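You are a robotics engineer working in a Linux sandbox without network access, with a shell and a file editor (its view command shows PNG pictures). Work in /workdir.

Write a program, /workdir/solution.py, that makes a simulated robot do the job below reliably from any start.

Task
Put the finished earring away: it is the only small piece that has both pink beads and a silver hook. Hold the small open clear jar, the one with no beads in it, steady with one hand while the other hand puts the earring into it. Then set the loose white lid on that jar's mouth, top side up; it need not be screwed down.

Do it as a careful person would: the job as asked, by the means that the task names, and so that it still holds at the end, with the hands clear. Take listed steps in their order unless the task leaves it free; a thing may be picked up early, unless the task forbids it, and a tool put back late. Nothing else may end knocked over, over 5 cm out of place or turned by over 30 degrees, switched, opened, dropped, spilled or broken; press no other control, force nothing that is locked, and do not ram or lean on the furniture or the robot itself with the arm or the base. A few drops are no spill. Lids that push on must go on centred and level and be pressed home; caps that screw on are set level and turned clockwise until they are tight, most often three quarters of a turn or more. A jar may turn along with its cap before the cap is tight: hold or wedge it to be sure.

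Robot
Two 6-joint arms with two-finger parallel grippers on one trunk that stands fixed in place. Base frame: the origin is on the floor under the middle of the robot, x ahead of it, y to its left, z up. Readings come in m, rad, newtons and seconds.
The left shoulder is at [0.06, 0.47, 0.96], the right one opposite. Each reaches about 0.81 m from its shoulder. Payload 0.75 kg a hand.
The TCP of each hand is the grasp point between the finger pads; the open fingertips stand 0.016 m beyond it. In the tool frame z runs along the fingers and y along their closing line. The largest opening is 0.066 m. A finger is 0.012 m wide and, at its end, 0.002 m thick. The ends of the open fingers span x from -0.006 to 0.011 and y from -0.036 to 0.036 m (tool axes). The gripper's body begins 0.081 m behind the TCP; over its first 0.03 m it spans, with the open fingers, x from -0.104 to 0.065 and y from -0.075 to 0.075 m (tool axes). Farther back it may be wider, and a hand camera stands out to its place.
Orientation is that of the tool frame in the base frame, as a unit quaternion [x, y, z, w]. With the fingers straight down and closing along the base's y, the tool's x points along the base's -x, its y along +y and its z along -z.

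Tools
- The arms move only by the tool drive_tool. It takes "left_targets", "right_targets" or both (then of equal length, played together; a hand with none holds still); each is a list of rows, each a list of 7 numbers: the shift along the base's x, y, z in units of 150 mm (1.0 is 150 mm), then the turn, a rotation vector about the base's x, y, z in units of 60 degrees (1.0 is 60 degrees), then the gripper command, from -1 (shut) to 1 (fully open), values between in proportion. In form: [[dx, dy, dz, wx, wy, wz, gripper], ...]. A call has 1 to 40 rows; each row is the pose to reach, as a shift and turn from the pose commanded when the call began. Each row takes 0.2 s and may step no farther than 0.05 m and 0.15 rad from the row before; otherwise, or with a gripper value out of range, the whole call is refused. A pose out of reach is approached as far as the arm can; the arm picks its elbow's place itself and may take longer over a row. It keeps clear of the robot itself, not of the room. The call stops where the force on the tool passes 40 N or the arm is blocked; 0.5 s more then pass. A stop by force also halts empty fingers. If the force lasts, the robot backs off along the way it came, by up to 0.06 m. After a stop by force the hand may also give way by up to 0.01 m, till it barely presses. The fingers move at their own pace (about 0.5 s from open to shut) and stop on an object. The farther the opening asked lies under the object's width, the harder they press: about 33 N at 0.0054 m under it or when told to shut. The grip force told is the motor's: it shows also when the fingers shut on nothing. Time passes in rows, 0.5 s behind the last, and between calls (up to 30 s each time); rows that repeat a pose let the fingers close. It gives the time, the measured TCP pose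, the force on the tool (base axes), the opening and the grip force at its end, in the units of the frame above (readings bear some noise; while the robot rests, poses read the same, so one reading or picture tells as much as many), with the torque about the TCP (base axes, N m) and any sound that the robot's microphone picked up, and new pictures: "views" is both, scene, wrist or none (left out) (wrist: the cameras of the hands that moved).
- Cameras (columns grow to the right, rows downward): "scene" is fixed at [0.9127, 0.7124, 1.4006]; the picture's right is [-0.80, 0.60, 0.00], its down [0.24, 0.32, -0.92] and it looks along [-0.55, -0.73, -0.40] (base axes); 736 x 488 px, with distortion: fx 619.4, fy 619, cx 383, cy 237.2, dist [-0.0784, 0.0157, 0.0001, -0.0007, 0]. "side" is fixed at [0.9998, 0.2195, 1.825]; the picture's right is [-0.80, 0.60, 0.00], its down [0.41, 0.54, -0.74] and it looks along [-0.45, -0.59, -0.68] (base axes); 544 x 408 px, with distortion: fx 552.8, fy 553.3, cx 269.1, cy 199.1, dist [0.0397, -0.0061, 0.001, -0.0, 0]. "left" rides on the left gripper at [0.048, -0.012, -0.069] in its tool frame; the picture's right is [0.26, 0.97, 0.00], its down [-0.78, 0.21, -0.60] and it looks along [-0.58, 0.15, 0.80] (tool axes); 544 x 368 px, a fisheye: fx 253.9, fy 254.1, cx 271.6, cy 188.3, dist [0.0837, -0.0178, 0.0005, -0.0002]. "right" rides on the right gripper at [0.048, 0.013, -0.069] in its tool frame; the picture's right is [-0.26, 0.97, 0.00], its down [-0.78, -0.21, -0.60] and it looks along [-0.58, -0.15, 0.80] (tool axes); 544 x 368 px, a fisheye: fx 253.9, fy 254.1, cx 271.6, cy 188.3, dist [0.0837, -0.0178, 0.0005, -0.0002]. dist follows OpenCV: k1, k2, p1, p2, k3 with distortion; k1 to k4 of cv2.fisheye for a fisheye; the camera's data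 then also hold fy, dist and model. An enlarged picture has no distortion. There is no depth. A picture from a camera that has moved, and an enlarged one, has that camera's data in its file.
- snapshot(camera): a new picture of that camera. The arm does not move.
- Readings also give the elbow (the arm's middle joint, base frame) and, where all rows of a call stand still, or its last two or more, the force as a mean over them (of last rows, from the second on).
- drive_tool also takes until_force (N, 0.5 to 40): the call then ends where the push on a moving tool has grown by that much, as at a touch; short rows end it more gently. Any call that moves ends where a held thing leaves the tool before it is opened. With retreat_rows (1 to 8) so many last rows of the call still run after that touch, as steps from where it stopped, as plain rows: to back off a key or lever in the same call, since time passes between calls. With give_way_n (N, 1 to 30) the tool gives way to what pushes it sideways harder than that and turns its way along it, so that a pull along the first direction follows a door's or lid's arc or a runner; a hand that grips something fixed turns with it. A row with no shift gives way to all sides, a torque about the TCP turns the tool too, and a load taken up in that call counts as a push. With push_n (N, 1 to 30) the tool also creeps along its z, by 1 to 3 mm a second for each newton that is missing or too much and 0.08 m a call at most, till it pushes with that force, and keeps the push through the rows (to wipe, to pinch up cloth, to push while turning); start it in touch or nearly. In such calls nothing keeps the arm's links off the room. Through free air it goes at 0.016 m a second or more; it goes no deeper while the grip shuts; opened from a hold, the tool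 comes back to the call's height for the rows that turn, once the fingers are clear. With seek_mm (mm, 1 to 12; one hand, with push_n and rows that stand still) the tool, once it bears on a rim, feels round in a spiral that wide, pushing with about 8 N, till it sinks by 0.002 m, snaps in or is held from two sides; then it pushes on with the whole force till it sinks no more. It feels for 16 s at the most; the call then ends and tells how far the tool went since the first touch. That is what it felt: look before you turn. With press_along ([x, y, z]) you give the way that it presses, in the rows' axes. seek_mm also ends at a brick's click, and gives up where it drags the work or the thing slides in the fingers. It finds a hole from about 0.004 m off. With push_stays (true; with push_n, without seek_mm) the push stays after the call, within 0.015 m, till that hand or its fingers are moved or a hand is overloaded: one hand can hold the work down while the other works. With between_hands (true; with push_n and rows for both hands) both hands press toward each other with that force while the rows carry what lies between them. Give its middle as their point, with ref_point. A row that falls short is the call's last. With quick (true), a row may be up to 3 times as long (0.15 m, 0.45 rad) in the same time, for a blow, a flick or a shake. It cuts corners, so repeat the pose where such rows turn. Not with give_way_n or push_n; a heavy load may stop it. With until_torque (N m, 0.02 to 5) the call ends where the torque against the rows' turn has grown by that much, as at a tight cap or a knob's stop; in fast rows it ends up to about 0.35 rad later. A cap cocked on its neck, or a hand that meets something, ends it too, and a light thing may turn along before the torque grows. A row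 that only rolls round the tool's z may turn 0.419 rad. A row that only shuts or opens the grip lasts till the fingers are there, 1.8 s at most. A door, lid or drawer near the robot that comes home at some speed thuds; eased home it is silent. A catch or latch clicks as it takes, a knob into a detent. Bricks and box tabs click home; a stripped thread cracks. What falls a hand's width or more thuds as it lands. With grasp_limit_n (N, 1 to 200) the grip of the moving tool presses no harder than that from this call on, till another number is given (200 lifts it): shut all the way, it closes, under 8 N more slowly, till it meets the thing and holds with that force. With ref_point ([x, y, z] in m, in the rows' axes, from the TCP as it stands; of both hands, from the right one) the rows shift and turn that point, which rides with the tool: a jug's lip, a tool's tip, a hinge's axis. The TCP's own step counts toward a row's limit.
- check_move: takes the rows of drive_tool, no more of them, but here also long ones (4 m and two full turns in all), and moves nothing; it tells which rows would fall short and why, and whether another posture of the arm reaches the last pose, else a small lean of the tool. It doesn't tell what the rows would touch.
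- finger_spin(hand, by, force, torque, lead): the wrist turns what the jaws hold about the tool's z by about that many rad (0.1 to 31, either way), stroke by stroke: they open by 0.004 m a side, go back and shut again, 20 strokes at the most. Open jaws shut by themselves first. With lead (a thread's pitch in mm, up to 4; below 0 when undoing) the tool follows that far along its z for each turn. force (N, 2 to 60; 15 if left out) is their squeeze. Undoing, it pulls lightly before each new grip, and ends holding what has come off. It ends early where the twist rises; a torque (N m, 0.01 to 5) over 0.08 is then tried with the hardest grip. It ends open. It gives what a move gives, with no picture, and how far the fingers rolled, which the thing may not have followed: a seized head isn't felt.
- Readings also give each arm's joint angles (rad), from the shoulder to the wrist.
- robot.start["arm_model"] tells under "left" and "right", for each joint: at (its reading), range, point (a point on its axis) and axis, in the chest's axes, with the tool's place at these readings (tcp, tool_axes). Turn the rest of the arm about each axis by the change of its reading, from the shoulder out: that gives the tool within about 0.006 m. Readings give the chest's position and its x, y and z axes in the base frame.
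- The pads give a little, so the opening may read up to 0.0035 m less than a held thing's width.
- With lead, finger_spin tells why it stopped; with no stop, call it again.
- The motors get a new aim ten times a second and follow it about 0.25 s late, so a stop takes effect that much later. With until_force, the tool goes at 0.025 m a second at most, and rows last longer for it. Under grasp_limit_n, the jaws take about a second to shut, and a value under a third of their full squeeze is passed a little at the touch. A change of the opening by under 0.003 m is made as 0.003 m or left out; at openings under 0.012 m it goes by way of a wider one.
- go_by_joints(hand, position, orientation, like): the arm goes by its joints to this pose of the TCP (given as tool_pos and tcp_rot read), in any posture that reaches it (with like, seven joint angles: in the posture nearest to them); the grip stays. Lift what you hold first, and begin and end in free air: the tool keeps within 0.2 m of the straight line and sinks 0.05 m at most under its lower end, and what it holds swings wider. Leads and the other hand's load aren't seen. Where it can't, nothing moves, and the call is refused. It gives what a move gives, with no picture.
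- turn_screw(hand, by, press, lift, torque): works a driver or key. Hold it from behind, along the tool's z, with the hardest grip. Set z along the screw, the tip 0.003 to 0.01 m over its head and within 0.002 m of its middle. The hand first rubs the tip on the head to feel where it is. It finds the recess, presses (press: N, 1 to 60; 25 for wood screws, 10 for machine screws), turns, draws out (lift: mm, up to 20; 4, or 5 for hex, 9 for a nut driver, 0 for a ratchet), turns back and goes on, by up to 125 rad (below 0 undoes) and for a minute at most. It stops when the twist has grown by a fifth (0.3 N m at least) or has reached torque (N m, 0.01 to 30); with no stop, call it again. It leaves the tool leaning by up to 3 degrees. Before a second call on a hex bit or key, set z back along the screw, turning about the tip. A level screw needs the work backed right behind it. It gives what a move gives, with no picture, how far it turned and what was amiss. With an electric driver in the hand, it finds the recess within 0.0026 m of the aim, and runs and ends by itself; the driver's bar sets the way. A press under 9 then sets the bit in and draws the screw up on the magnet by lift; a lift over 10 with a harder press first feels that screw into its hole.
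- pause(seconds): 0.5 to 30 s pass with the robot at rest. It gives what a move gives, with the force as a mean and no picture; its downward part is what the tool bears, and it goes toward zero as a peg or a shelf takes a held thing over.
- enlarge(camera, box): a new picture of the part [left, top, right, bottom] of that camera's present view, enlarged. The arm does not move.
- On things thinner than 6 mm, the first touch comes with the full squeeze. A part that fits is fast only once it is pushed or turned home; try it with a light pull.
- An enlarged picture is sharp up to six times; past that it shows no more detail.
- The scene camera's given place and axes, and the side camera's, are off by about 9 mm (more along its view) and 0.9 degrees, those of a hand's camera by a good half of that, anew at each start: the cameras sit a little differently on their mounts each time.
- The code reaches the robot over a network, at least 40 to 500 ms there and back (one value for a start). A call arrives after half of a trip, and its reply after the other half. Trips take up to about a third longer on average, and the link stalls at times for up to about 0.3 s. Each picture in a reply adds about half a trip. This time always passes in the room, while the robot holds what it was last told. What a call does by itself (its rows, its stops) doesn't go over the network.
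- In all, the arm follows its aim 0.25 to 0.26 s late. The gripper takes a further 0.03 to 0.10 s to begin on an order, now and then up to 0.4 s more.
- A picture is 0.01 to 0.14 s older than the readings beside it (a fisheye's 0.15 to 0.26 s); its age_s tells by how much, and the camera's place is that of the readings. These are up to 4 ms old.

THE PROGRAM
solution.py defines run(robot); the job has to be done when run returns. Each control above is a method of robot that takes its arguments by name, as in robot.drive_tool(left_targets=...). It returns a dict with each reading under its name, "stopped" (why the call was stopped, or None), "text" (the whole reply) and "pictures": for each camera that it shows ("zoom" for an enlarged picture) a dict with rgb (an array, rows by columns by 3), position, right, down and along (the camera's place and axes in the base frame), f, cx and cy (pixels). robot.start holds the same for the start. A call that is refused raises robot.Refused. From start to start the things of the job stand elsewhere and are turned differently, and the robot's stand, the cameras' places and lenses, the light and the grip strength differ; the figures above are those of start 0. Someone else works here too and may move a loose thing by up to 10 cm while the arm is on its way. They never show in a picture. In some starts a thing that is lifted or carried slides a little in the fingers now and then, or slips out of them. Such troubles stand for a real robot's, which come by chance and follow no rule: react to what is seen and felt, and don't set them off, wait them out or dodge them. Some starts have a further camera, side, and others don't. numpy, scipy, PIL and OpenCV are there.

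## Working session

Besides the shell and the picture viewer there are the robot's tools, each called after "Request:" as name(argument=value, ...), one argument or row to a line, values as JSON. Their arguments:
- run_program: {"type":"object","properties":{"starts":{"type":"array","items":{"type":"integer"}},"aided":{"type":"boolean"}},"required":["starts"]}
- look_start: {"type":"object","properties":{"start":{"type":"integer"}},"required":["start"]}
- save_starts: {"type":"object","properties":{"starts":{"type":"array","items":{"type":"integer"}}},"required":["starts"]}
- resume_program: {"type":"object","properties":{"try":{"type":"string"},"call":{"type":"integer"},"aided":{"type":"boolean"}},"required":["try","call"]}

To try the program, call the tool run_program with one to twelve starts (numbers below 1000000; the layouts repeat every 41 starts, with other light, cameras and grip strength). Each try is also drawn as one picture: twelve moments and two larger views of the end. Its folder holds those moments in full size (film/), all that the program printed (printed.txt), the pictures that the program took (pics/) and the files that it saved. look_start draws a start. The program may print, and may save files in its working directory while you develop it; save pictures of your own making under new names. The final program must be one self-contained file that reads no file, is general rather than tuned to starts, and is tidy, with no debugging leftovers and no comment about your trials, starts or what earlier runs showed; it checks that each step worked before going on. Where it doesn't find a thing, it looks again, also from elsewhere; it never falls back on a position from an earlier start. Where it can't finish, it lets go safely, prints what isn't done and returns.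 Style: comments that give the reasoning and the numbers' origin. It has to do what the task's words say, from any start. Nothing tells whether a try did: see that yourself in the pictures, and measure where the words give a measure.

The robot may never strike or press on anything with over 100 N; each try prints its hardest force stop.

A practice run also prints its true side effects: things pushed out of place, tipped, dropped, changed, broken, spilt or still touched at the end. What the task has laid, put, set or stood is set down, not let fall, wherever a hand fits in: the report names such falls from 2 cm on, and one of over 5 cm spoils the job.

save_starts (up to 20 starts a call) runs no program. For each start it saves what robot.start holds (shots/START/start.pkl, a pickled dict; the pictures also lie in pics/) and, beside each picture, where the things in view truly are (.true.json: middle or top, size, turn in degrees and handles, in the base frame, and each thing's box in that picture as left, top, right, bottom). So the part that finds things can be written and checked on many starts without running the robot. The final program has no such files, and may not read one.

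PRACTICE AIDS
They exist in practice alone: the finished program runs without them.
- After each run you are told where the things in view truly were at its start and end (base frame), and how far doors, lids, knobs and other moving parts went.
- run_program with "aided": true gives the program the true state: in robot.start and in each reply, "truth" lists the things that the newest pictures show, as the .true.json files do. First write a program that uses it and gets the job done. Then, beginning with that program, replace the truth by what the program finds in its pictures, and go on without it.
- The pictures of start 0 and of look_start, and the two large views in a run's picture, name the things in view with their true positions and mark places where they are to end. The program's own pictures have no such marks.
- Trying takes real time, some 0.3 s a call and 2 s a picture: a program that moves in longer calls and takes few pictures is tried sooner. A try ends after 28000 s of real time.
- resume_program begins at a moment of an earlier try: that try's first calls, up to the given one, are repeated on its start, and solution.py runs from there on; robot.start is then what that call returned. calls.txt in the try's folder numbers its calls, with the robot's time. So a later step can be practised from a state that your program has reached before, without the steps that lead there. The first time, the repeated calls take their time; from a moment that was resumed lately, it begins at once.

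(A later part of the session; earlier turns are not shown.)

```bash
cd /workdir && sed -n 850,1170p solution.py
```

```text
        if arm.load:
            self.set_down(arm)
        self.make_room(arm, position)
        arm.opening = OPEN
        there = np.linalg.norm(position - arm.position) < 0.03 and np.linalg.norm(rotvec(axes @ arm.axes.T)) < 0.2
        if not there or arm.width < 0.06:
            self.travel(arm, position, axes)

    def hover(self, arm, point, aside=0, slant=0):
        """Looks at the point from above, turned aside and slanted by about so many degrees."""
        options = []
        for lean, facing in product(range(0, 60, 5), range(-90, 120, 30)):
            axes = stance(bearing(arm.shoulder - point) + facing * DEG, lean * DEG)
            position = arm.vantage(point, axes, TIPS, SEARCH - point[2])
            cost = abs(lean - slant) / 30 + abs(facing - aside) / 90 + arm.strain(position, axes)
            options.append((cost, position, axes))
        self.look_from(arm, *best(options))

    def set_down(self, arm):
        """Takes the load back to where it was picked up, or beside that place if the jar now stands there."""
        origin, axes = arm.origins[arm.load]
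        outline = np.vstack([hand_points(OPEN) @ axes.T, axes @ arm.grasp.point + 23 * MM * spokes(UP)])
        spots = [origin + way * heading(angle) for way in (0, 0.02, 0.04, 0.06, 0.08) for angle in ANGLES[::10]]
        position, = best([(apart(spot, origin) - 10 * min(clearance(spot + outline, self.posts("jar")), 0.02), spot)
                          for spot in spots])
        self.make_room(arm, position)
        self.travel(arm, position + 0.09 * UP, axes)
        arm.line(position + 0.015 * UP, axes)
        arm.touch_down(np.zeros(3), position - 0.015 * UP, axes)
        self.place[arm.load] = arm.at(arm.grasp.point)
        arm.release(min(OPEN, arm.width + 0.02))
        self.rise(arm)

    # ---- Finding things

    def observe(self, view):
        """Notes what a wide picture shows within the arms' reach."""
        seen = sightings(view)
        for name, found in seen.items():
            self.hints[name] += [(likeness, place) for likeness, place in found
                                 if any(apart(arm.shoulder, place) < 0.7 for arm in self.arms)]
        return seen

    def measure_round(self, arm, thing, guess, radius=0.055, hidden=()):
        """A close look, and another if the thing is so far off the guess that the picture may have cut it."""
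        for _ in range(3):
            fit = close_fit(arm.close_view(guess, radius), thing, guess, hidden)
            if not fit:
                break
            if apart(fit.centre, guess) < 0.025:
                self.place[thing.name] = fit.centre
                return fit
            guess = np.r_[fit.centre[:2], guess[2]]
        raise Trouble(f"the {thing.name} is not where it was")

    def identify_earring(self, arm, guess):
        """The beads' middle, the bearing of the hook and the side that it bends to.

        Most of a hook, in clean surroundings, tells the earring from other beads. Near its last known place it may have
        fallen with the hook on edge; elsewhere such a straight wire is a head pin.
        """
        view = arm.close_view(guess, 0.05)
        hidden = [cylinder(top, UP, radius + MM, top[2] - BENCH) for top, radius in self.posts("jar")]
        known = any(likeness == np.inf and apart(place, guess) < 0.1 for likeness, place in self.hints["earring"])
        fits = []
        for centre, angle, _ in pink_spots(view, guess, 0.035):
            cover, clutter, *hook = fit_hook(view, centre, angle, np.linspace(-1, 1, 5 if known else 2), hidden)
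            fits.append((2.5 * clutter - cover, centre, *hook))
        if not fits or -cheapest(fits)[0] < 0.62:
            raise Trouble("that is not the earring")
        self.place["earring"], direction, side = best(fits)
        return self.place["earring"], direction, side

    def follow_earring(self, arm, guess, direction, side):
        """The middle and the bearing anew. Where a finger hides much of the hook, it is still at the same end."""
        view = arm.close_view(guess, 0.05)
        fits = []
        for centre, angle, _ in pink_spots(view, guess, 0.045):
            cover, _, end, _ = fit_hook(view, centre, angle, [side])
            if cover > 0.55:
                fits.append((-cover, centre, end))
            elif apart(centre, guess) < 0.015:  # the most that a look from a new pose differs by
                fits.append((apart(centre, guess), centre, angle + np.pi * (np.cos(angle - direction) < 0)))
        if not fits:
            raise Trouble("the earring is not where it was")
        self.place["earring"], direction = best(fits)
        return self.place["earring"], direction

    def spot(self, arm, name, guess):
        """The likeliest sighting within the 10 cm by which a thing may be moved, else the guess."""
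        for back in (0, 0.08):  # the fingers hide the arm's own side of the aim, so a second look goes there
            self.hover(arm, guess + back * level(arm.shoulder - guess))
            near = [(apart(place, guess) - 0.1 * likeness, place) for likeness, place in self.observe(arm.view())[name]
                    if likeness > 0.13 and apart(place, guess) < 0.13]
            if near:
                return best(near)[0]
        return guess

    def confirm(self, name, guess):
        """Makes sure of the thing at or near the guess with a close look, and measures it."""
        arm = self.nearest(guess)
        if name == "lid" and guess[2] > BENCH + JAR.height:  # it was left on the jar, but may have slid off
            with suppress(Trouble):
                self.hover(arm, guess)
                return self.measure_round(arm, LID, guess)
            guess = np.r_[guess[:2], BENCH + LID.height]
        seen = self.spot(arm, name, guess)
        self.hover(arm, seen)
        if name == "earring":
            return self.identify_earring(arm, seen)
        if name == "lid":
            return self.measure_round(arm, LID, seen)
        for look in LOOKS:
            self.hover(arm, seen, *look)
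            fit = close_fit(arm.close_view(seen, 0.055), JAR, seen)
            # Only the open jar shows both edges of its ring at that size and height, give or take the arm's sag.
            if fit and fit.quality > 0.62 and -0.014 < fit.centre[2] - BENCH - JAR.height < 0.022:
                self.place["jar"] = fit.centre
                return fit
        raise Trouble("that is not the jar")

    def surveys(self):
        """(arm, position, axes) of views that cover both arms' reach; those of a hand with a load come last."""
        views = []
        for lean, inward, arm in product((0, 20), (50, 10, -30, -65), self.arms[::-1]):
            way = -arm.outward * inward * DEG
            if arm.load != "jar":
                views.append((arm, arm.shoulder + 0.42 * heading(way) + 0.04 * UP, stance(way + np.pi, lean * DEG)))
        return sorted(views, key=lambda view: bool(view[0].load))

    def find(self, name):
        """Looks closely at the likeliest places; while that fails, surveys the bench from one pose after another."""
        if name in self.place:
            self.hints[name] = [(np.inf, self.place.pop(name))]
        tried = []
        for survey in [None, *self.surveys()]:
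            if survey:
                self.look_from(*survey)
                self.observe(survey[0].view())
            for _ in range(2):
                hints = [hint for hint in self.hints[name] if all(apart(hint[1], place) > 0.03 for place in tried)]
                if hints:
                    tried.append(max(hints, key=lambda hint: hint[0])[1])
                    with suppress(Trouble):
                        return self.confirm(name, tried[-1])
        raise NotFound(f"the {name} was not found")

    # ---- The jar

    def plan_hold(self, arm, leans, depth):
        """Axes for a grip from the side that leaves the mouth free and points toward the other hand."""
        ring, other = self.place["jar"], self.other(arm)
        outline = hand_points(OPEN)
        options = []
        for aside, lean in product(range(-80, 85, 10), leans):
            axes = stance(bearing(arm.shoulder - ring) + aside * DEG, lean * DEG)
            position = ring - depth * UP - axes @ PADS
            cost = ((lean - leans[0]) / 10) ** 2 + (aside / 60) ** 2 + arm.strain(position, axes, 0.08)
            cost += 2 * shortfall(clearance(position + outline @ axes.T, self.posts("lid")), 0.025, 0.005)
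            if other.load == "jar":
                cost += 2 * shortfall(-level(axes[:, 2]) @ level(other.axes[:, 2]), 1, 0.9)
            elif arm is not self.lifter:
                cost += 2 * shortfall(axes[:, 2] @ level(other.shoulder - ring), 0.5, -0.3)
            options.append((cost, axes))
        return best(options)[0]

    def close_in(self, arm, axes, depth):
        """Puts the fingers round the jar with two looks on the way, as they have only 10 mm to spare on each side.

        Gives the jar's ring, or None as soon as a look shows it so far off that a step toward it might sweep into it.
        """
        ring, back = self.place["jar"], -level(axes[:, 2])
        arm.opening = OPEN
        self.travel(arm, ring + 0.06 * UP + 0.03 * back - axes @ PADS, axes)
        for offset, limit in ((0.027 * UP + 0.025 * back, 0.03), (-depth * UP - 0.02 * axes[:, 2], 0.018)):
            expected, ring = ring, plumb(self.measure_round(arm, JAR, ring), arm.at(PADS))
            if apart(ring, expected) > limit:
                return None
            arm.place(PADS, ring + offset, axes, 3 * MM)
        arm.place(PADS, ring - depth * UP, axes, 1.5 * MM)
        return ring

    def grip_jar(self, arm, leans, depth):
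        for _ in range(4):
            ring = self.close_in(arm, self.plan_hold(arm, leans, depth), depth)
            if ring is not None:
                return arm.take("jar", 8, Grasp(arm.axes.T @ (ring - arm.position)))  # 8 N: ample for a small jar
        raise Trouble("the jar does not stay in its place")

    def back_off(self, arm):
        """Lets the jar go, and draws the fingers out along themselves."""
        arm.release(OPEN)
        arm.line(arm.position - 0.06 * arm.axes[:, 2])
        self.rise(arm)

    def carry_jar(self, arm, ring):
        """Takes the jar to a place in the air, upright, with the hand turned toward the other arm."""
        point = arm.grasp.point
        if np.linalg.norm(arm.at(point) - ring) > 0.02:
            way = bearing(ring - arm.shoulder) - 30 * DEG * arm.outward
            axes = about(2, way - bearing(arm.axes[:, 2])) @ arm.axes
            self.rise(arm, ring[2] - 0.02)
            arm.swing(ring - axes @ point, axes)
        self.place["jar"] = arm.at(point)

    def hand_over_jar(self, giver, grip):
        self.carry_jar(giver, MEETING)
        self.grip_jar(self.other(giver), *grip)
        self.back_off(giver)

    def free_spots(self, arm):
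        """(cost, spot) of the places for the jar that both arms reach well, by how far and how littered they are."""
        jar, view = self.place["jar"], arm.view()
        top = TopView(view, jar - JAR.height * UP, 0.24, 2 * MM)
        itself = top.of(view.silhouette(cylinder(jar + NECK * UP, UP, 0.027, 0.06))) > 0
        smooth = np.hypot(*np.gradient(top.of(view.brightness()))) < 0.035  # bare bench; what is hidden is not
        litter = ndimage.uniform_filter(np.float32(~smooth & ~itself), 30)
        # A bench's edge may be anywhere, but the way between things that lie on it is bench too.
        others = [self.place[name] for name in ("lid", "earring") if name in self.place]
        between = [jar + share * (other - jar) for other in others for share in np.linspace(0, 1, 20)]
        return [(apart(spot, jar) + 2 * mess, spot)
                for spot, mess in zip(top.points[::4, ::4].reshape(-1, 3), litter[::4, ::4].ravel())
                if spot[0] > 0.3 and all(apart(spot, each.shoulder) < SHARED - 0.03 for each in self.arms)
                and any(apart(spot, point) < 0.035 for point in between)
                and all(apart(spot, other) > 0.075 for other in others)]

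    def bring_jar(self, *names):
        """Finds the jar. Moves it along the bench if an arm would have to stretch, or if it crowds a named thing."""
        self.find("jar")
        jar = self.place["jar"]
        arm = min(self.arms, key=lambda arm: apart(arm.shoulder, jar))
        crowds = any(apart(jar, self.place[name]) < 0.05 for name in names)  # its radius, and a hand's beside it
        if apart(self.other(arm).shoulder, jar) < SHARED and not crowds:
            return
        self.hover(arm, jar)
        self.measure_round(arm, JAR, jar)
        spots = self.free_spots(arm)
        if spots:
            self.grip_jar(arm, *BY_BODY)
            point = arm.grasp.point
            start = arm.at(point)
            goal = np.r_[best(spots)[0][:2], start[2]]
            axes = about(2, bearing(goal - arm.shoulder) - bearing(start - arm.shoulder)) @ arm.axes  # spares the wrist
            arm.line(arm.position + 0.018 * UP)  # over loose beads and the lid, yet no height to fall from
            arm.line(goal + 0.018 * UP - axes @ point, axes, 0.01)
            self.let_go_of_jar()

    def let_go_of_jar(self):
        """Leaves the jar standing on the bench, if it is held."""
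        holder = self.holding("jar")
        if holder and self.lifter:
            if not self.lifter.load:
                self.hand_over_jar(holder, BY_RING)
            self.set_down(self.lifter)
            self.lifter = None
        elif holder:
            standing = np.r_[holder.position[:2], holder.origins["jar"][0][2]]
            if holder.position[2] > standing[2] + 5 * MM:
                holder.touch_down(np.zeros(3), standing - 0.015 * UP, holder.axes)
            self.place["jar"] = holder.at(holder.grasp.point)
            self.back_off(holder)

    # ---- The earring

    def plan_pick(self, arm, centre, direction):
        """The axes for a pinch across the beads, and the point of the fingertips that meets the bench.

        The fingers should slant 25 degrees toward the hook, so that it later hangs ahead of them.
        """
        outline = hand_points(18 * MM)
        options = []
        for flip, lean, skew, sway in product((0, 1), range(-20, 35, 5), (0, 12, -12, 24, -24), (0, 10, -10)):
            tilt = lean if flip else -lean
            axes = stance(direction + flip * np.pi + skew * DEG, tilt * DEG, sway * DEG)
            point = TIPS + [np.clip(tilt / 25, -1, 1) * (TIP_HALF - MM), 0, 0]
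            position = centre - BEAD * UP - axes @ point
            cost = ((25 - lean) / 40) ** 2 + 0.3 * flip + (skew / 20) ** 2 + (sway / 10) ** 2
            cost += arm.strain(position, axes, 0.1, arm.vantage(centre, axes, point, 0.09))
            cost += 3 * shortfall(clearance(position + outline @ axes.T, self.posts("jar", "lid")), 0.015, 0.002)
            options.append((cost, axes, point))
        return best(options)

    def pick_earring(self, arm):
        centre, direction, side = self.find("earring")
        self.empty_pink = None
        planned, (planned_axes, point) = direction, self.plan_pick(arm, centre, direction)
        self.make_room(arm, centre)
        arm.opening = 18 * MM  # 6 mm to spare on each side of the beads
        self.travel(arm, arm.vantage(centre, planned_axes, point, 0.09), planned_axes)
        for back in (0.03, 0):
            centre, direction = self.follow_earring(arm, centre, direction, side)
            axes = about(2, direction - planned) @ planned_axes
            arm.place(point, centre + 8 * MM * UP - back * axes[:, 2], axes, 2 * MM)
        centre, direction = self.follow_earring(arm, centre, direction, side)
        # The touch gives the bench's exact height, and with it the picture gives the beads' exact place.
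        for _ in range(4):
            axes = about(2, direction - planned) @ planned_axes
            if not arm.touch_down(point, centre - 0.025 * UP, axes):
                raise Trouble("the bench was not felt")
            centre, direction = self.follow_earring(arm, np.r_[centre[:2], arm.at(point)[2] + BEAD], direction, side)
            along, across, _ = about(2, -direction) @ (centre - arm.at(point))
            if abs(along) < 1.6 * MM and abs(across) < 3.5 * MM:  # the closing fingers mend a miss across
                break
            arm.line(arm.position + 8 * MM * UP)
            arm.place(point, centre + 5 * MM * UP, axes)
        loop = point + arm.axes.T @ (BEAD * UP + PIVOT * heading(direction))
        axis, tail = arm.axes.T @ heading(direction), side * arm.axes.T @ heading(direction - np.pi / 2)
        arm.take("earring", 12, Grasp(loop, axis, tail))  # 12 N: firm on smooth beads, a third of the full squeeze
        self.rise(arm)

    def plan_insert(self, arm):
        """Axes with the beads pointing steeply down into the jar, and the hand clear of the one that holds it."""
        other = self.other(arm)
        outline, holder = hand_points(8 * MM), other.position + hand_points(46 * MM) @ other.axes.T
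        options = []
        for facing, lean in product(range(0, 360, 10), range(-45, 50, 5)):
            axes = stance(facing * DEG, lean * DEG)
            position = self.place["jar"] + 6 * MM * UP - axes @ TIPS
            steepness = np.arcsin(-(axes @ arm.grasp.axis)[2])
            cost = arm.strain(position, axes, 0.06, arm.vantage(self.place["jar"], axes, TIPS, 0.08))
            cost += (lean / 30) ** 2 + shortfall(steepness, 45 * DEG, 10 * DEG)
```

```bash
cd /workdir && sed -n 1170,1489p solution.py
```

```text
            cost += (lean / 30) ** 2 + shortfall(steepness, 45 * DEG, 10 * DEG)
            if np.isfinite(cost):
                points = position + outline @ axes.T
                gap = np.linalg.norm(points[16:, None] - holder, axis=2).min()  # all but the fingers' last 4 cm
                cost += 2 * shortfall(gap, 0.04, 0.015) + shortfall(clearance(points, []), 0.03, 0.01)
            options.append((cost, axes))
        return best(options)[0]

    def insert(self, arm):
        """Threads the dangling hook through the mouth, follows it with the fingertips and lets go."""
        ring, axes, (loop, _, tail) = self.place["jar"], self.plan_insert(arm), arm.grasp
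        hook = loop + 4.5 * MM * tail  # as it hangs, its tail stands out 14 mm to one side, its bow 5 mm to the other
        self.travel(arm, arm.vantage(ring, axes, hook, 0.08) + 0.02 * level(arm.shoulder - ring), axes)
        for height in (0.08, 0.043):  # each arm has its own error, so this hand measures the jar for itself
            arm.line(arm.vantage(ring, axes, hook, height), axes)
            ring = plumb(self.measure_round(arm, JAR, ring), arm.at(hook))
        rim = ring + NECK * UP
        arm.place(hook, rim + 29 * MM * UP, axes)  # the hook's length
        arm.place(hook, rim + 8 * MM * UP, axes, 2 * MM, step=6 * MM)
        end = rim + deepest(axes, axes @ (loop - TIPS)) + MM * axes @ tail
        arm.place(TIPS, end, axes, 2 * MM, tries=2, step=5 * MM)
        arm.release(11 * MM)
        self.place["earring"] = np.r_[ring[:2], BENCH + BEAD]  # if it has missed the jar, the search begins here
        arm.line(arm.position + 0.05 * UP)

    def pink_in_jar(self, holder):
        """The pink that the holding hand sees through the wall, in the jar's lowest 14 mm."""
        layer = holder.at(holder.grasp.point) - (JAR.height - 14 * MM) * UP
        return pink_amount(holder.view(), cylinder(layer, UP, 23 * MM, 16 * MM))

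    def earring_in_jar(self):
        """True if the earring has been taken to the jar and is seen in it."""
        if self.empty_pink is None or self.holding("earring"):
            return False
        holder = self.holding("jar")
        if holder:
            self.park(self.other(holder))
            if self.pink_in_jar(holder) - self.empty_pink > 1.5 * MM ** 2:  # a third of the earring's
                return True
            self.let_go_of_jar()
        # The jar's label can hide the beads from the side, so a look from above decides.
        self.find("jar")
        arm = self.nearest(self.place["jar"])
        for look in LOOKS:
            self.hover(arm, self.place["jar"], *look)
            fit = self.measure_round(arm, JAR, self.place["jar"])
            floor = fit.centre - (JAR.height - 5 * MM) * fit.axis
            spots = pink_spots(arm.close_view(floor, 0.04), floor, 0.035)
            if any(apart(centre, floor) < 21 * MM for centre, *_ in spots):
                return True
        return False

    def stow_earring(self):
        if self.earring_in_jar():
            return
        if not self.lifter and self.holding("earring"):
            self.bring_jar()
        elif not self.lifter:
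            self.find("earring")
            self.bring_jar("earring")
        arm = self.holding("earring") or self.lifter or self.nearest(self.place["earring"])
        holder = self.other(arm)
        if not self.lifter and apart(holder.shoulder, self.place["jar"]) > SHARED + 0.04:
            if arm.load:
                self.set_down(arm)
            self.grip_jar(arm, *BY_RING)
            self.lifter = arm
        if arm.load == "jar":
            self.hand_over_jar(arm, BY_FOOT)
        if not arm.load:
            self.pick_earring(arm)
        if self.lifter:
            self.carry_jar(holder, MEETING)
        else:
            self.make_room(holder, self.place["jar"])
            self.grip_jar(holder, *BY_BODY)
        self.empty_pink = self.pink_in_jar(holder)
        self.insert(arm)
        if not self.earring_in_jar():
            raise Trouble("the earring is not seen in the jar")

    # ---- The lid

    def lid_on_jar(self):
        """True if the lid was last seen nearer the height of the jar's mouth than that of the bench."""
        return self.place["lid"][2] > BENCH + 0.04

    def lid_picks(self, arm, lean):
        """(cost, axes) of the grips round the lid, with the hand leant that far."""
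        lid, outline = self.place["lid"], hand_points(0.06)
        posts = [] if self.lid_on_jar() else self.posts("jar")
        options = []
        for facing in range(0, 360, 10):
            axes = stance(facing * DEG, lean)
            position = lid - 6 * MM * UP - axes @ TIPS
            cost = arm.strain(position, axes, 0.09, arm.vantage(lid, axes, TIPS, 0.055), margin=0.35)
            cost += 3 * shortfall(clearance(position + outline @ axes.T, posts), 0.02, 0.003)
            options.append((cost + 0.15 * arm.twist(position, axes), axes))
        return options

    def lid_settings(self, arm, lean):
        """(cost, axes, side) of the poses at the jar. The lid is low on that side, in line with the arm's sweep."""
        ring = self.place["jar"]
        outward = level(ring - arm.shoulder)
        options = []
        for facing, side in product(range(0, 360, 10), (1, -1)):
            axes = turn(-side * TILT * outward) @ stance(facing * DEG, lean)
            position = ring + 12 * MM * UP + 0.01 * outward - axes @ TIPS
            cost = arm.strain(position, axes, 0.07, arm.vantage(ring, axes, TIPS, 0.08), margin=0.35)
            cost += abs(axes[:, 1] @ outward)  # so that a finger, not friction, takes the catch
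            options.append((cost + 0.15 * arm.twist(position, axes), axes, side))
        return options

    def pick_lid(self):
        """Takes the lid by its wall. A lean of about 28 degrees lets the camera see the jar's ring under it."""
        self.find("lid")
        arm, lean = best([(cheapest(self.lid_picks(arm, lean))[0] + 2 * cheapest(self.lid_settings(arm, lean))[0]
                           + ((lean / DEG - 28) / 20) ** 2, arm, lean)
                          for arm, lean in product(self.arms, np.arange(20, 55, 5) * DEG)])
        planned, = best(self.lid_picks(arm, lean))
        lid, corner = self.place["lid"], TIPS + [TIP_HALF, 0, 0]  # the leant fingertips' lowest point
        on_bench = not self.lid_on_jar()  # askew on the jar, its tilt in the picture is its own, not the hand's
        self.make_room(arm, lid)
        arm.opening = 0.062
        self.travel(arm, np.r_[lid[:2], max(CARRY, lid[2] + 0.06)] - planned @ corner, planned)
        arm.line(arm.vantage(lid, planned, corner, 0.055), planned)
        for height in (0.025, -0.005):
            fit = self.measure_round(arm, LID, lid)
            lid = plumb(fit, arm.at(corner)) if on_bench else fit.centre
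            if height > 0:  # squares the hand to the lid as seen, at another lean if the joints need it
                square = turn(np.cross(UP, fit.axis)) @ planned
                leant = [(abs(more) / 8, square @ about(1, more * DEG)) for more in range(-12, 13, 4)]
                axes, = best([(cost + arm.strain(lid - axes @ corner, axes), axes) for cost, axes in leant])
            target = lid + 3 * MM * level(axes[:, 0])  # puts the pads' middle on the lid's widest part
            arm.place(corner, target + height * UP, axes, 2 * MM)
        # The pads should cover the whole of the low wall.
        if on_bench:
            arm.touch_down(corner, target - 0.02 * UP, axes, 3 * MM)
        else:
            arm.nudge(corner, target - 11 * MM * UP, 1.5 * MM)
        top = arm.axes.T @ (lid - arm.position) * [1, 0, 1]  # the closing fingers centre it
        arm.take("lid", 12, Grasp(top, arm.axes.T @ fit.axis))  # 12 N: firm, and no strain on a thin lid
        return arm

    def lid_holds_fast(self, arm):
        """Lifts the lid off the jar. If the jar comes along, the lid was seated after all, and both are put back."""
        position, axes, ring = arm.position, arm.axes, self.place["jar"]
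        arm.origins["lid"] = position - (JAR.height + SEAT - LID.height) * UP, axes
        arm.line(position + 0.045 * UP)  # from this height on, the camera sees the whole ring under the lid
        if close_fit(arm.close_view(ring, 0.055), JAR, ring, [self.held_lid(arm)]):
            return False
        arm.line(position + 0.012 * UP, axes, 0.01)
        arm.touch_down(np.zeros(3), position - 0.012 * UP, axes, 3 * MM)
        arm.release(0.06)
        return True

    def measure_held_lid(self, arm):
        """Renews the grasp from a picture, as the lid may have slid. The pads keep it centred between them."""
        top, axis = arm.at(arm.grasp.point), arm.axes @ arm.grasp.axis
        view = arm.close_view(top, 0.04)
        image = view.brightness()
        fits = [fit_round(view, image, SHADED_LID, top + arm.axes @ shift, axis, 0.1, arm.axes[:, 1])
                for shift in np.array([[0, 0, 0], [4, 0, 0], [-4, 0, 0], [0, 0, 4], [0, 0, -4]]) * MM]
        fit = max(fits, key=lambda fit: fit.quality - np.linalg.norm(fit.centre - top) / 0.03)
        if fit.quality < 0.5:
            self.set_down(arm)
            raise Trouble("the lid has shifted in the fingers")
        arm.grasp = Grasp(arm.axes.T @ (fit.centre - arm.position), arm.axes.T @ fit.axis)

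    @staticmethod
    def held_lid(arm):
        """The held lid as a body that hides part of the picture, a millimetre larger all round."""
        top, axis, _ = arm.grasp
        return cylinder(arm.at(top + MM * axis), arm.axes @ axis, 23.5 * MM, LID.height + 2 * MM)

    def align_lid(self, arm, ring, axes, side):
        """Turns the hand until the camera shows the lid tilted by TILT against the jar, from close over it.

        Gives the jar's ring and axis, the way to the lid's low side, and the hand's axes.
        """
        for count in range(7):
            self.measure_held_lid(arm)
            top, axis, _ = arm.grasp
            radius = 0.04 if (arm.at(top) - ring)[2] < 0.075 else 0.055
            fit = self.measure_round(arm, JAR, ring, radius, [self.held_lid(arm)])
            ring, low = plumb(fit, arm.at(top)), side * heading(arm.q[0] + np.pi / 2)
            twist = np.cross(arm.axes @ axis, unit(fit.axis + np.tan(TILT) * low))
            # The fits' own scatter is a degree or two, so the demand eases with each look.
            if np.linalg.norm(twist) < (2 + 0.7 * count) * DEG and 0.05 < (arm.at(top) - ring)[2] < 0.068:
                return ring, fit.axis, low, axes
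            axes = turn(twist) @ arm.axes
            arm.place(top, arm.vantage(ring, axes, top, 0.059) + axes @ top, axes, 3 * MM)
        raise Trouble("the lid does not line up with the jar")

    def find_ring_under(self, arm, guess, upright, low):
        """The jar's ring under the held lid, or None if too little of it matches."""
        view = arm.close_view(guess, 0.045)
        image = view.brightness([self.held_lid(arm)])
        frame = MM * np.array([low, np.cross(UP, low), upright])
        fits = [fit_round(view, image, SHADED_JAR, guess + shift @ frame, upright, tilt_doubt=0.005, pinned=upright)
                for shift in product(range(-6, 7, 3), (-1.5, 1.5), (-2, 1, 4))]
        fit = max(fits, key=lambda fit: fit.quality)
        return fit.centre if fit.quality >= 0.55 * min(fit.seen / 0.6, 1) else None

    def set_lid(self, arm):
        """Hooks the lid over the neck and lets it go. Gives the jar's ring and axis.

        The lid's mouth is barely wider than the neck, less than the hand can aim. So it starts 5 mm to its low side and
        sweeps 6 mm past the middle: the low wall catches the neck and takes the light jar along, centred under it.
        """
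        cost, axes, side = cheapest(self.lid_settings(arm, np.arcsin(-arm.grasp.axis[0])))
        if cost > 3:
            self.set_down(arm)
            raise Trouble("the jar is out of this hand's reach")
        ring, height = self.place["jar"], NECK - 0.5 * MM  # for the middle of the lid's mouth
        self.make_room(arm, ring)
        self.travel(arm, arm.vantage(ring, axes, arm.grasp.point, 0.09), axes)
        for _ in range(3):
            ring, upright, low, axes = self.align_lid(arm, ring, axes, side)
            top, axis, _ = arm.grasp
            start = ring + height * UP + LID.height * unit(UP + np.tan(TILT) * low) + 5 * MM * low
            arm.place(top, start + 5 * MM * UP, axes, 2 * MM)
            arm.nudge(top, start)
            arm.sweep(top, -side * (11 * MM + (arm.at(top) - start) @ low))
            mouth = arm.at(top - LID.height * axis)
            under = mouth - (mouth - ring)[2] * upright
            seen = self.find_ring_under(arm, under, upright, low)
            ring = np.r_[mouth[:2], ring[2]]
            behind = 0 if seen is None else (under - seen) @ low  # only the offset along the sweep shows clearly
            if abs(behind) < 3.5 * MM:  # over half of the 6 mm would be a miss; check_lid judges the rest
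                # Let go, the lid may lodge with its high edge on the rim. The finger at its low side pushes it home.
                arm.release(0.052)  # 4 mm to spare on each side
                arm.sweep(top, -side * 7 * MM)
                arm.grip(0.06)
                return np.r_[(arm.at(top - LID.height * axis) + 4 * MM * low)[:2], ring[2]], upright
            # A lid that has passed over the neck was too high; one that has pushed the jar ahead was too low.
            ring, height = ring - behind * low, height + np.sign(behind) * 1.5 * MM
            arm.line(arm.position + 0.02 * UP)
            arm.place(top, arm.vantage(ring, axes, top, 0.059) + axes @ top, axes, 3 * MM)
        raise Trouble("the lid does not catch on the neck")

    def check_lid(self, arm, ring, upright):
        """Draws the hand up, and looks whether the lid is square to the jar's axis as that was seen before."""
        self.place["jar"], self.place["lid"] = ring, ring + SEAT * UP
        arm.line(arm.position + 0.04 * UP)
        seat = self.place["lid"] + 0.04 * (UP - upright)  # where the camera, with the hand's own tilt, will see it
        if not looks_closed(arm.close_view(seat, 0.045), seat, upright):
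            raise Trouble("the lid is not seated")

    def close_jar(self):
        self.let_go_of_jar()
        if self.holding("lid") or "jar" not in self.place:
            self.bring_jar()
        arm = self.holding("lid")
        if not arm:
            arm = self.pick_lid()
            if self.lid_on_jar() and self.lid_holds_fast(arm):
                return
            self.rise(arm)
        self.check_lid(arm, *self.set_lid(arm))

    # ---- Troubles

    def note_loss(self, arm):
        """Fingers that have closed further have lost their load. The search for it begins under them."""
        name, tips = arm.load, arm.at(TIPS)
        if name and arm.width < 0.7 * WIDTHS[name][0]:
            arm.load = None
            self.place[name] = np.r_[tips[:2], BENCH + {"jar": JAR.height, "lid": LID.height, "earring": BEAD}[name]]
            if name == "lid" and "jar" in self.place and apart(tips, self.place["jar"]) < 0.05:
                self.place[name] = self.place["jar"] + SEAT * UP

    def retreat(self):
        """Takes the hands up and away, but keeps hold of a jar that is in the air or still to be checked."""
        for arm in sorted(self.arms, key=lambda arm: arm.load == "jar"):
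            arm.setbacks.append(arm.q)
            with suppress(*self.troubles):
                arm.rest()
                self.note_loss(arm)
                if arm.load != "jar":
                    self.rise(arm)
                elif not self.lifter and (self.empty_pink is None or self.holding("earring")):
                    self.make_room(arm, arm.position)
                    self.let_go_of_jar()
        if not self.holding("jar"):
            self.lifter = None

    def attempt(self, step):
        """True if the step works within six tries; a fruitless search of the whole bench counts for three."""
        tries = 6
        while tries > 0:
            try:
                step()
                return True
            except self.troubles as trouble:
                print(f"{step.__name__}: {trouble}")
                tries -= 3 if isinstance(trouble, NotFound) else 1
                self.retreat()
        return False

    def clear_away(self):
        """Sets down whatever is still held, and takes both hands clear."""
        for name in ("earring", "lid"):
            if self.holding(name):
                self.set_down(self.holding(name))
        self.let_go_of_jar()
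        for arm in self.arms:
            self.park(arm)


def run(robot):
    job = Job(robot)
    with suppress(*job.troubles):
        job.find("lid")  # so that the hands keep clear of it; it is looked for again when it is needed
    if not job.attempt(job.stow_earring):
        print("Not done: the earring is not in the jar, and the lid is not on.")
    elif not job.attempt(job.close_jar):
        print("Not done: the earring is in the jar, but the lid is not seated on it.")
    if not job.attempt(job.clear_away):
        print("Not done: the hands are not clear.")
```

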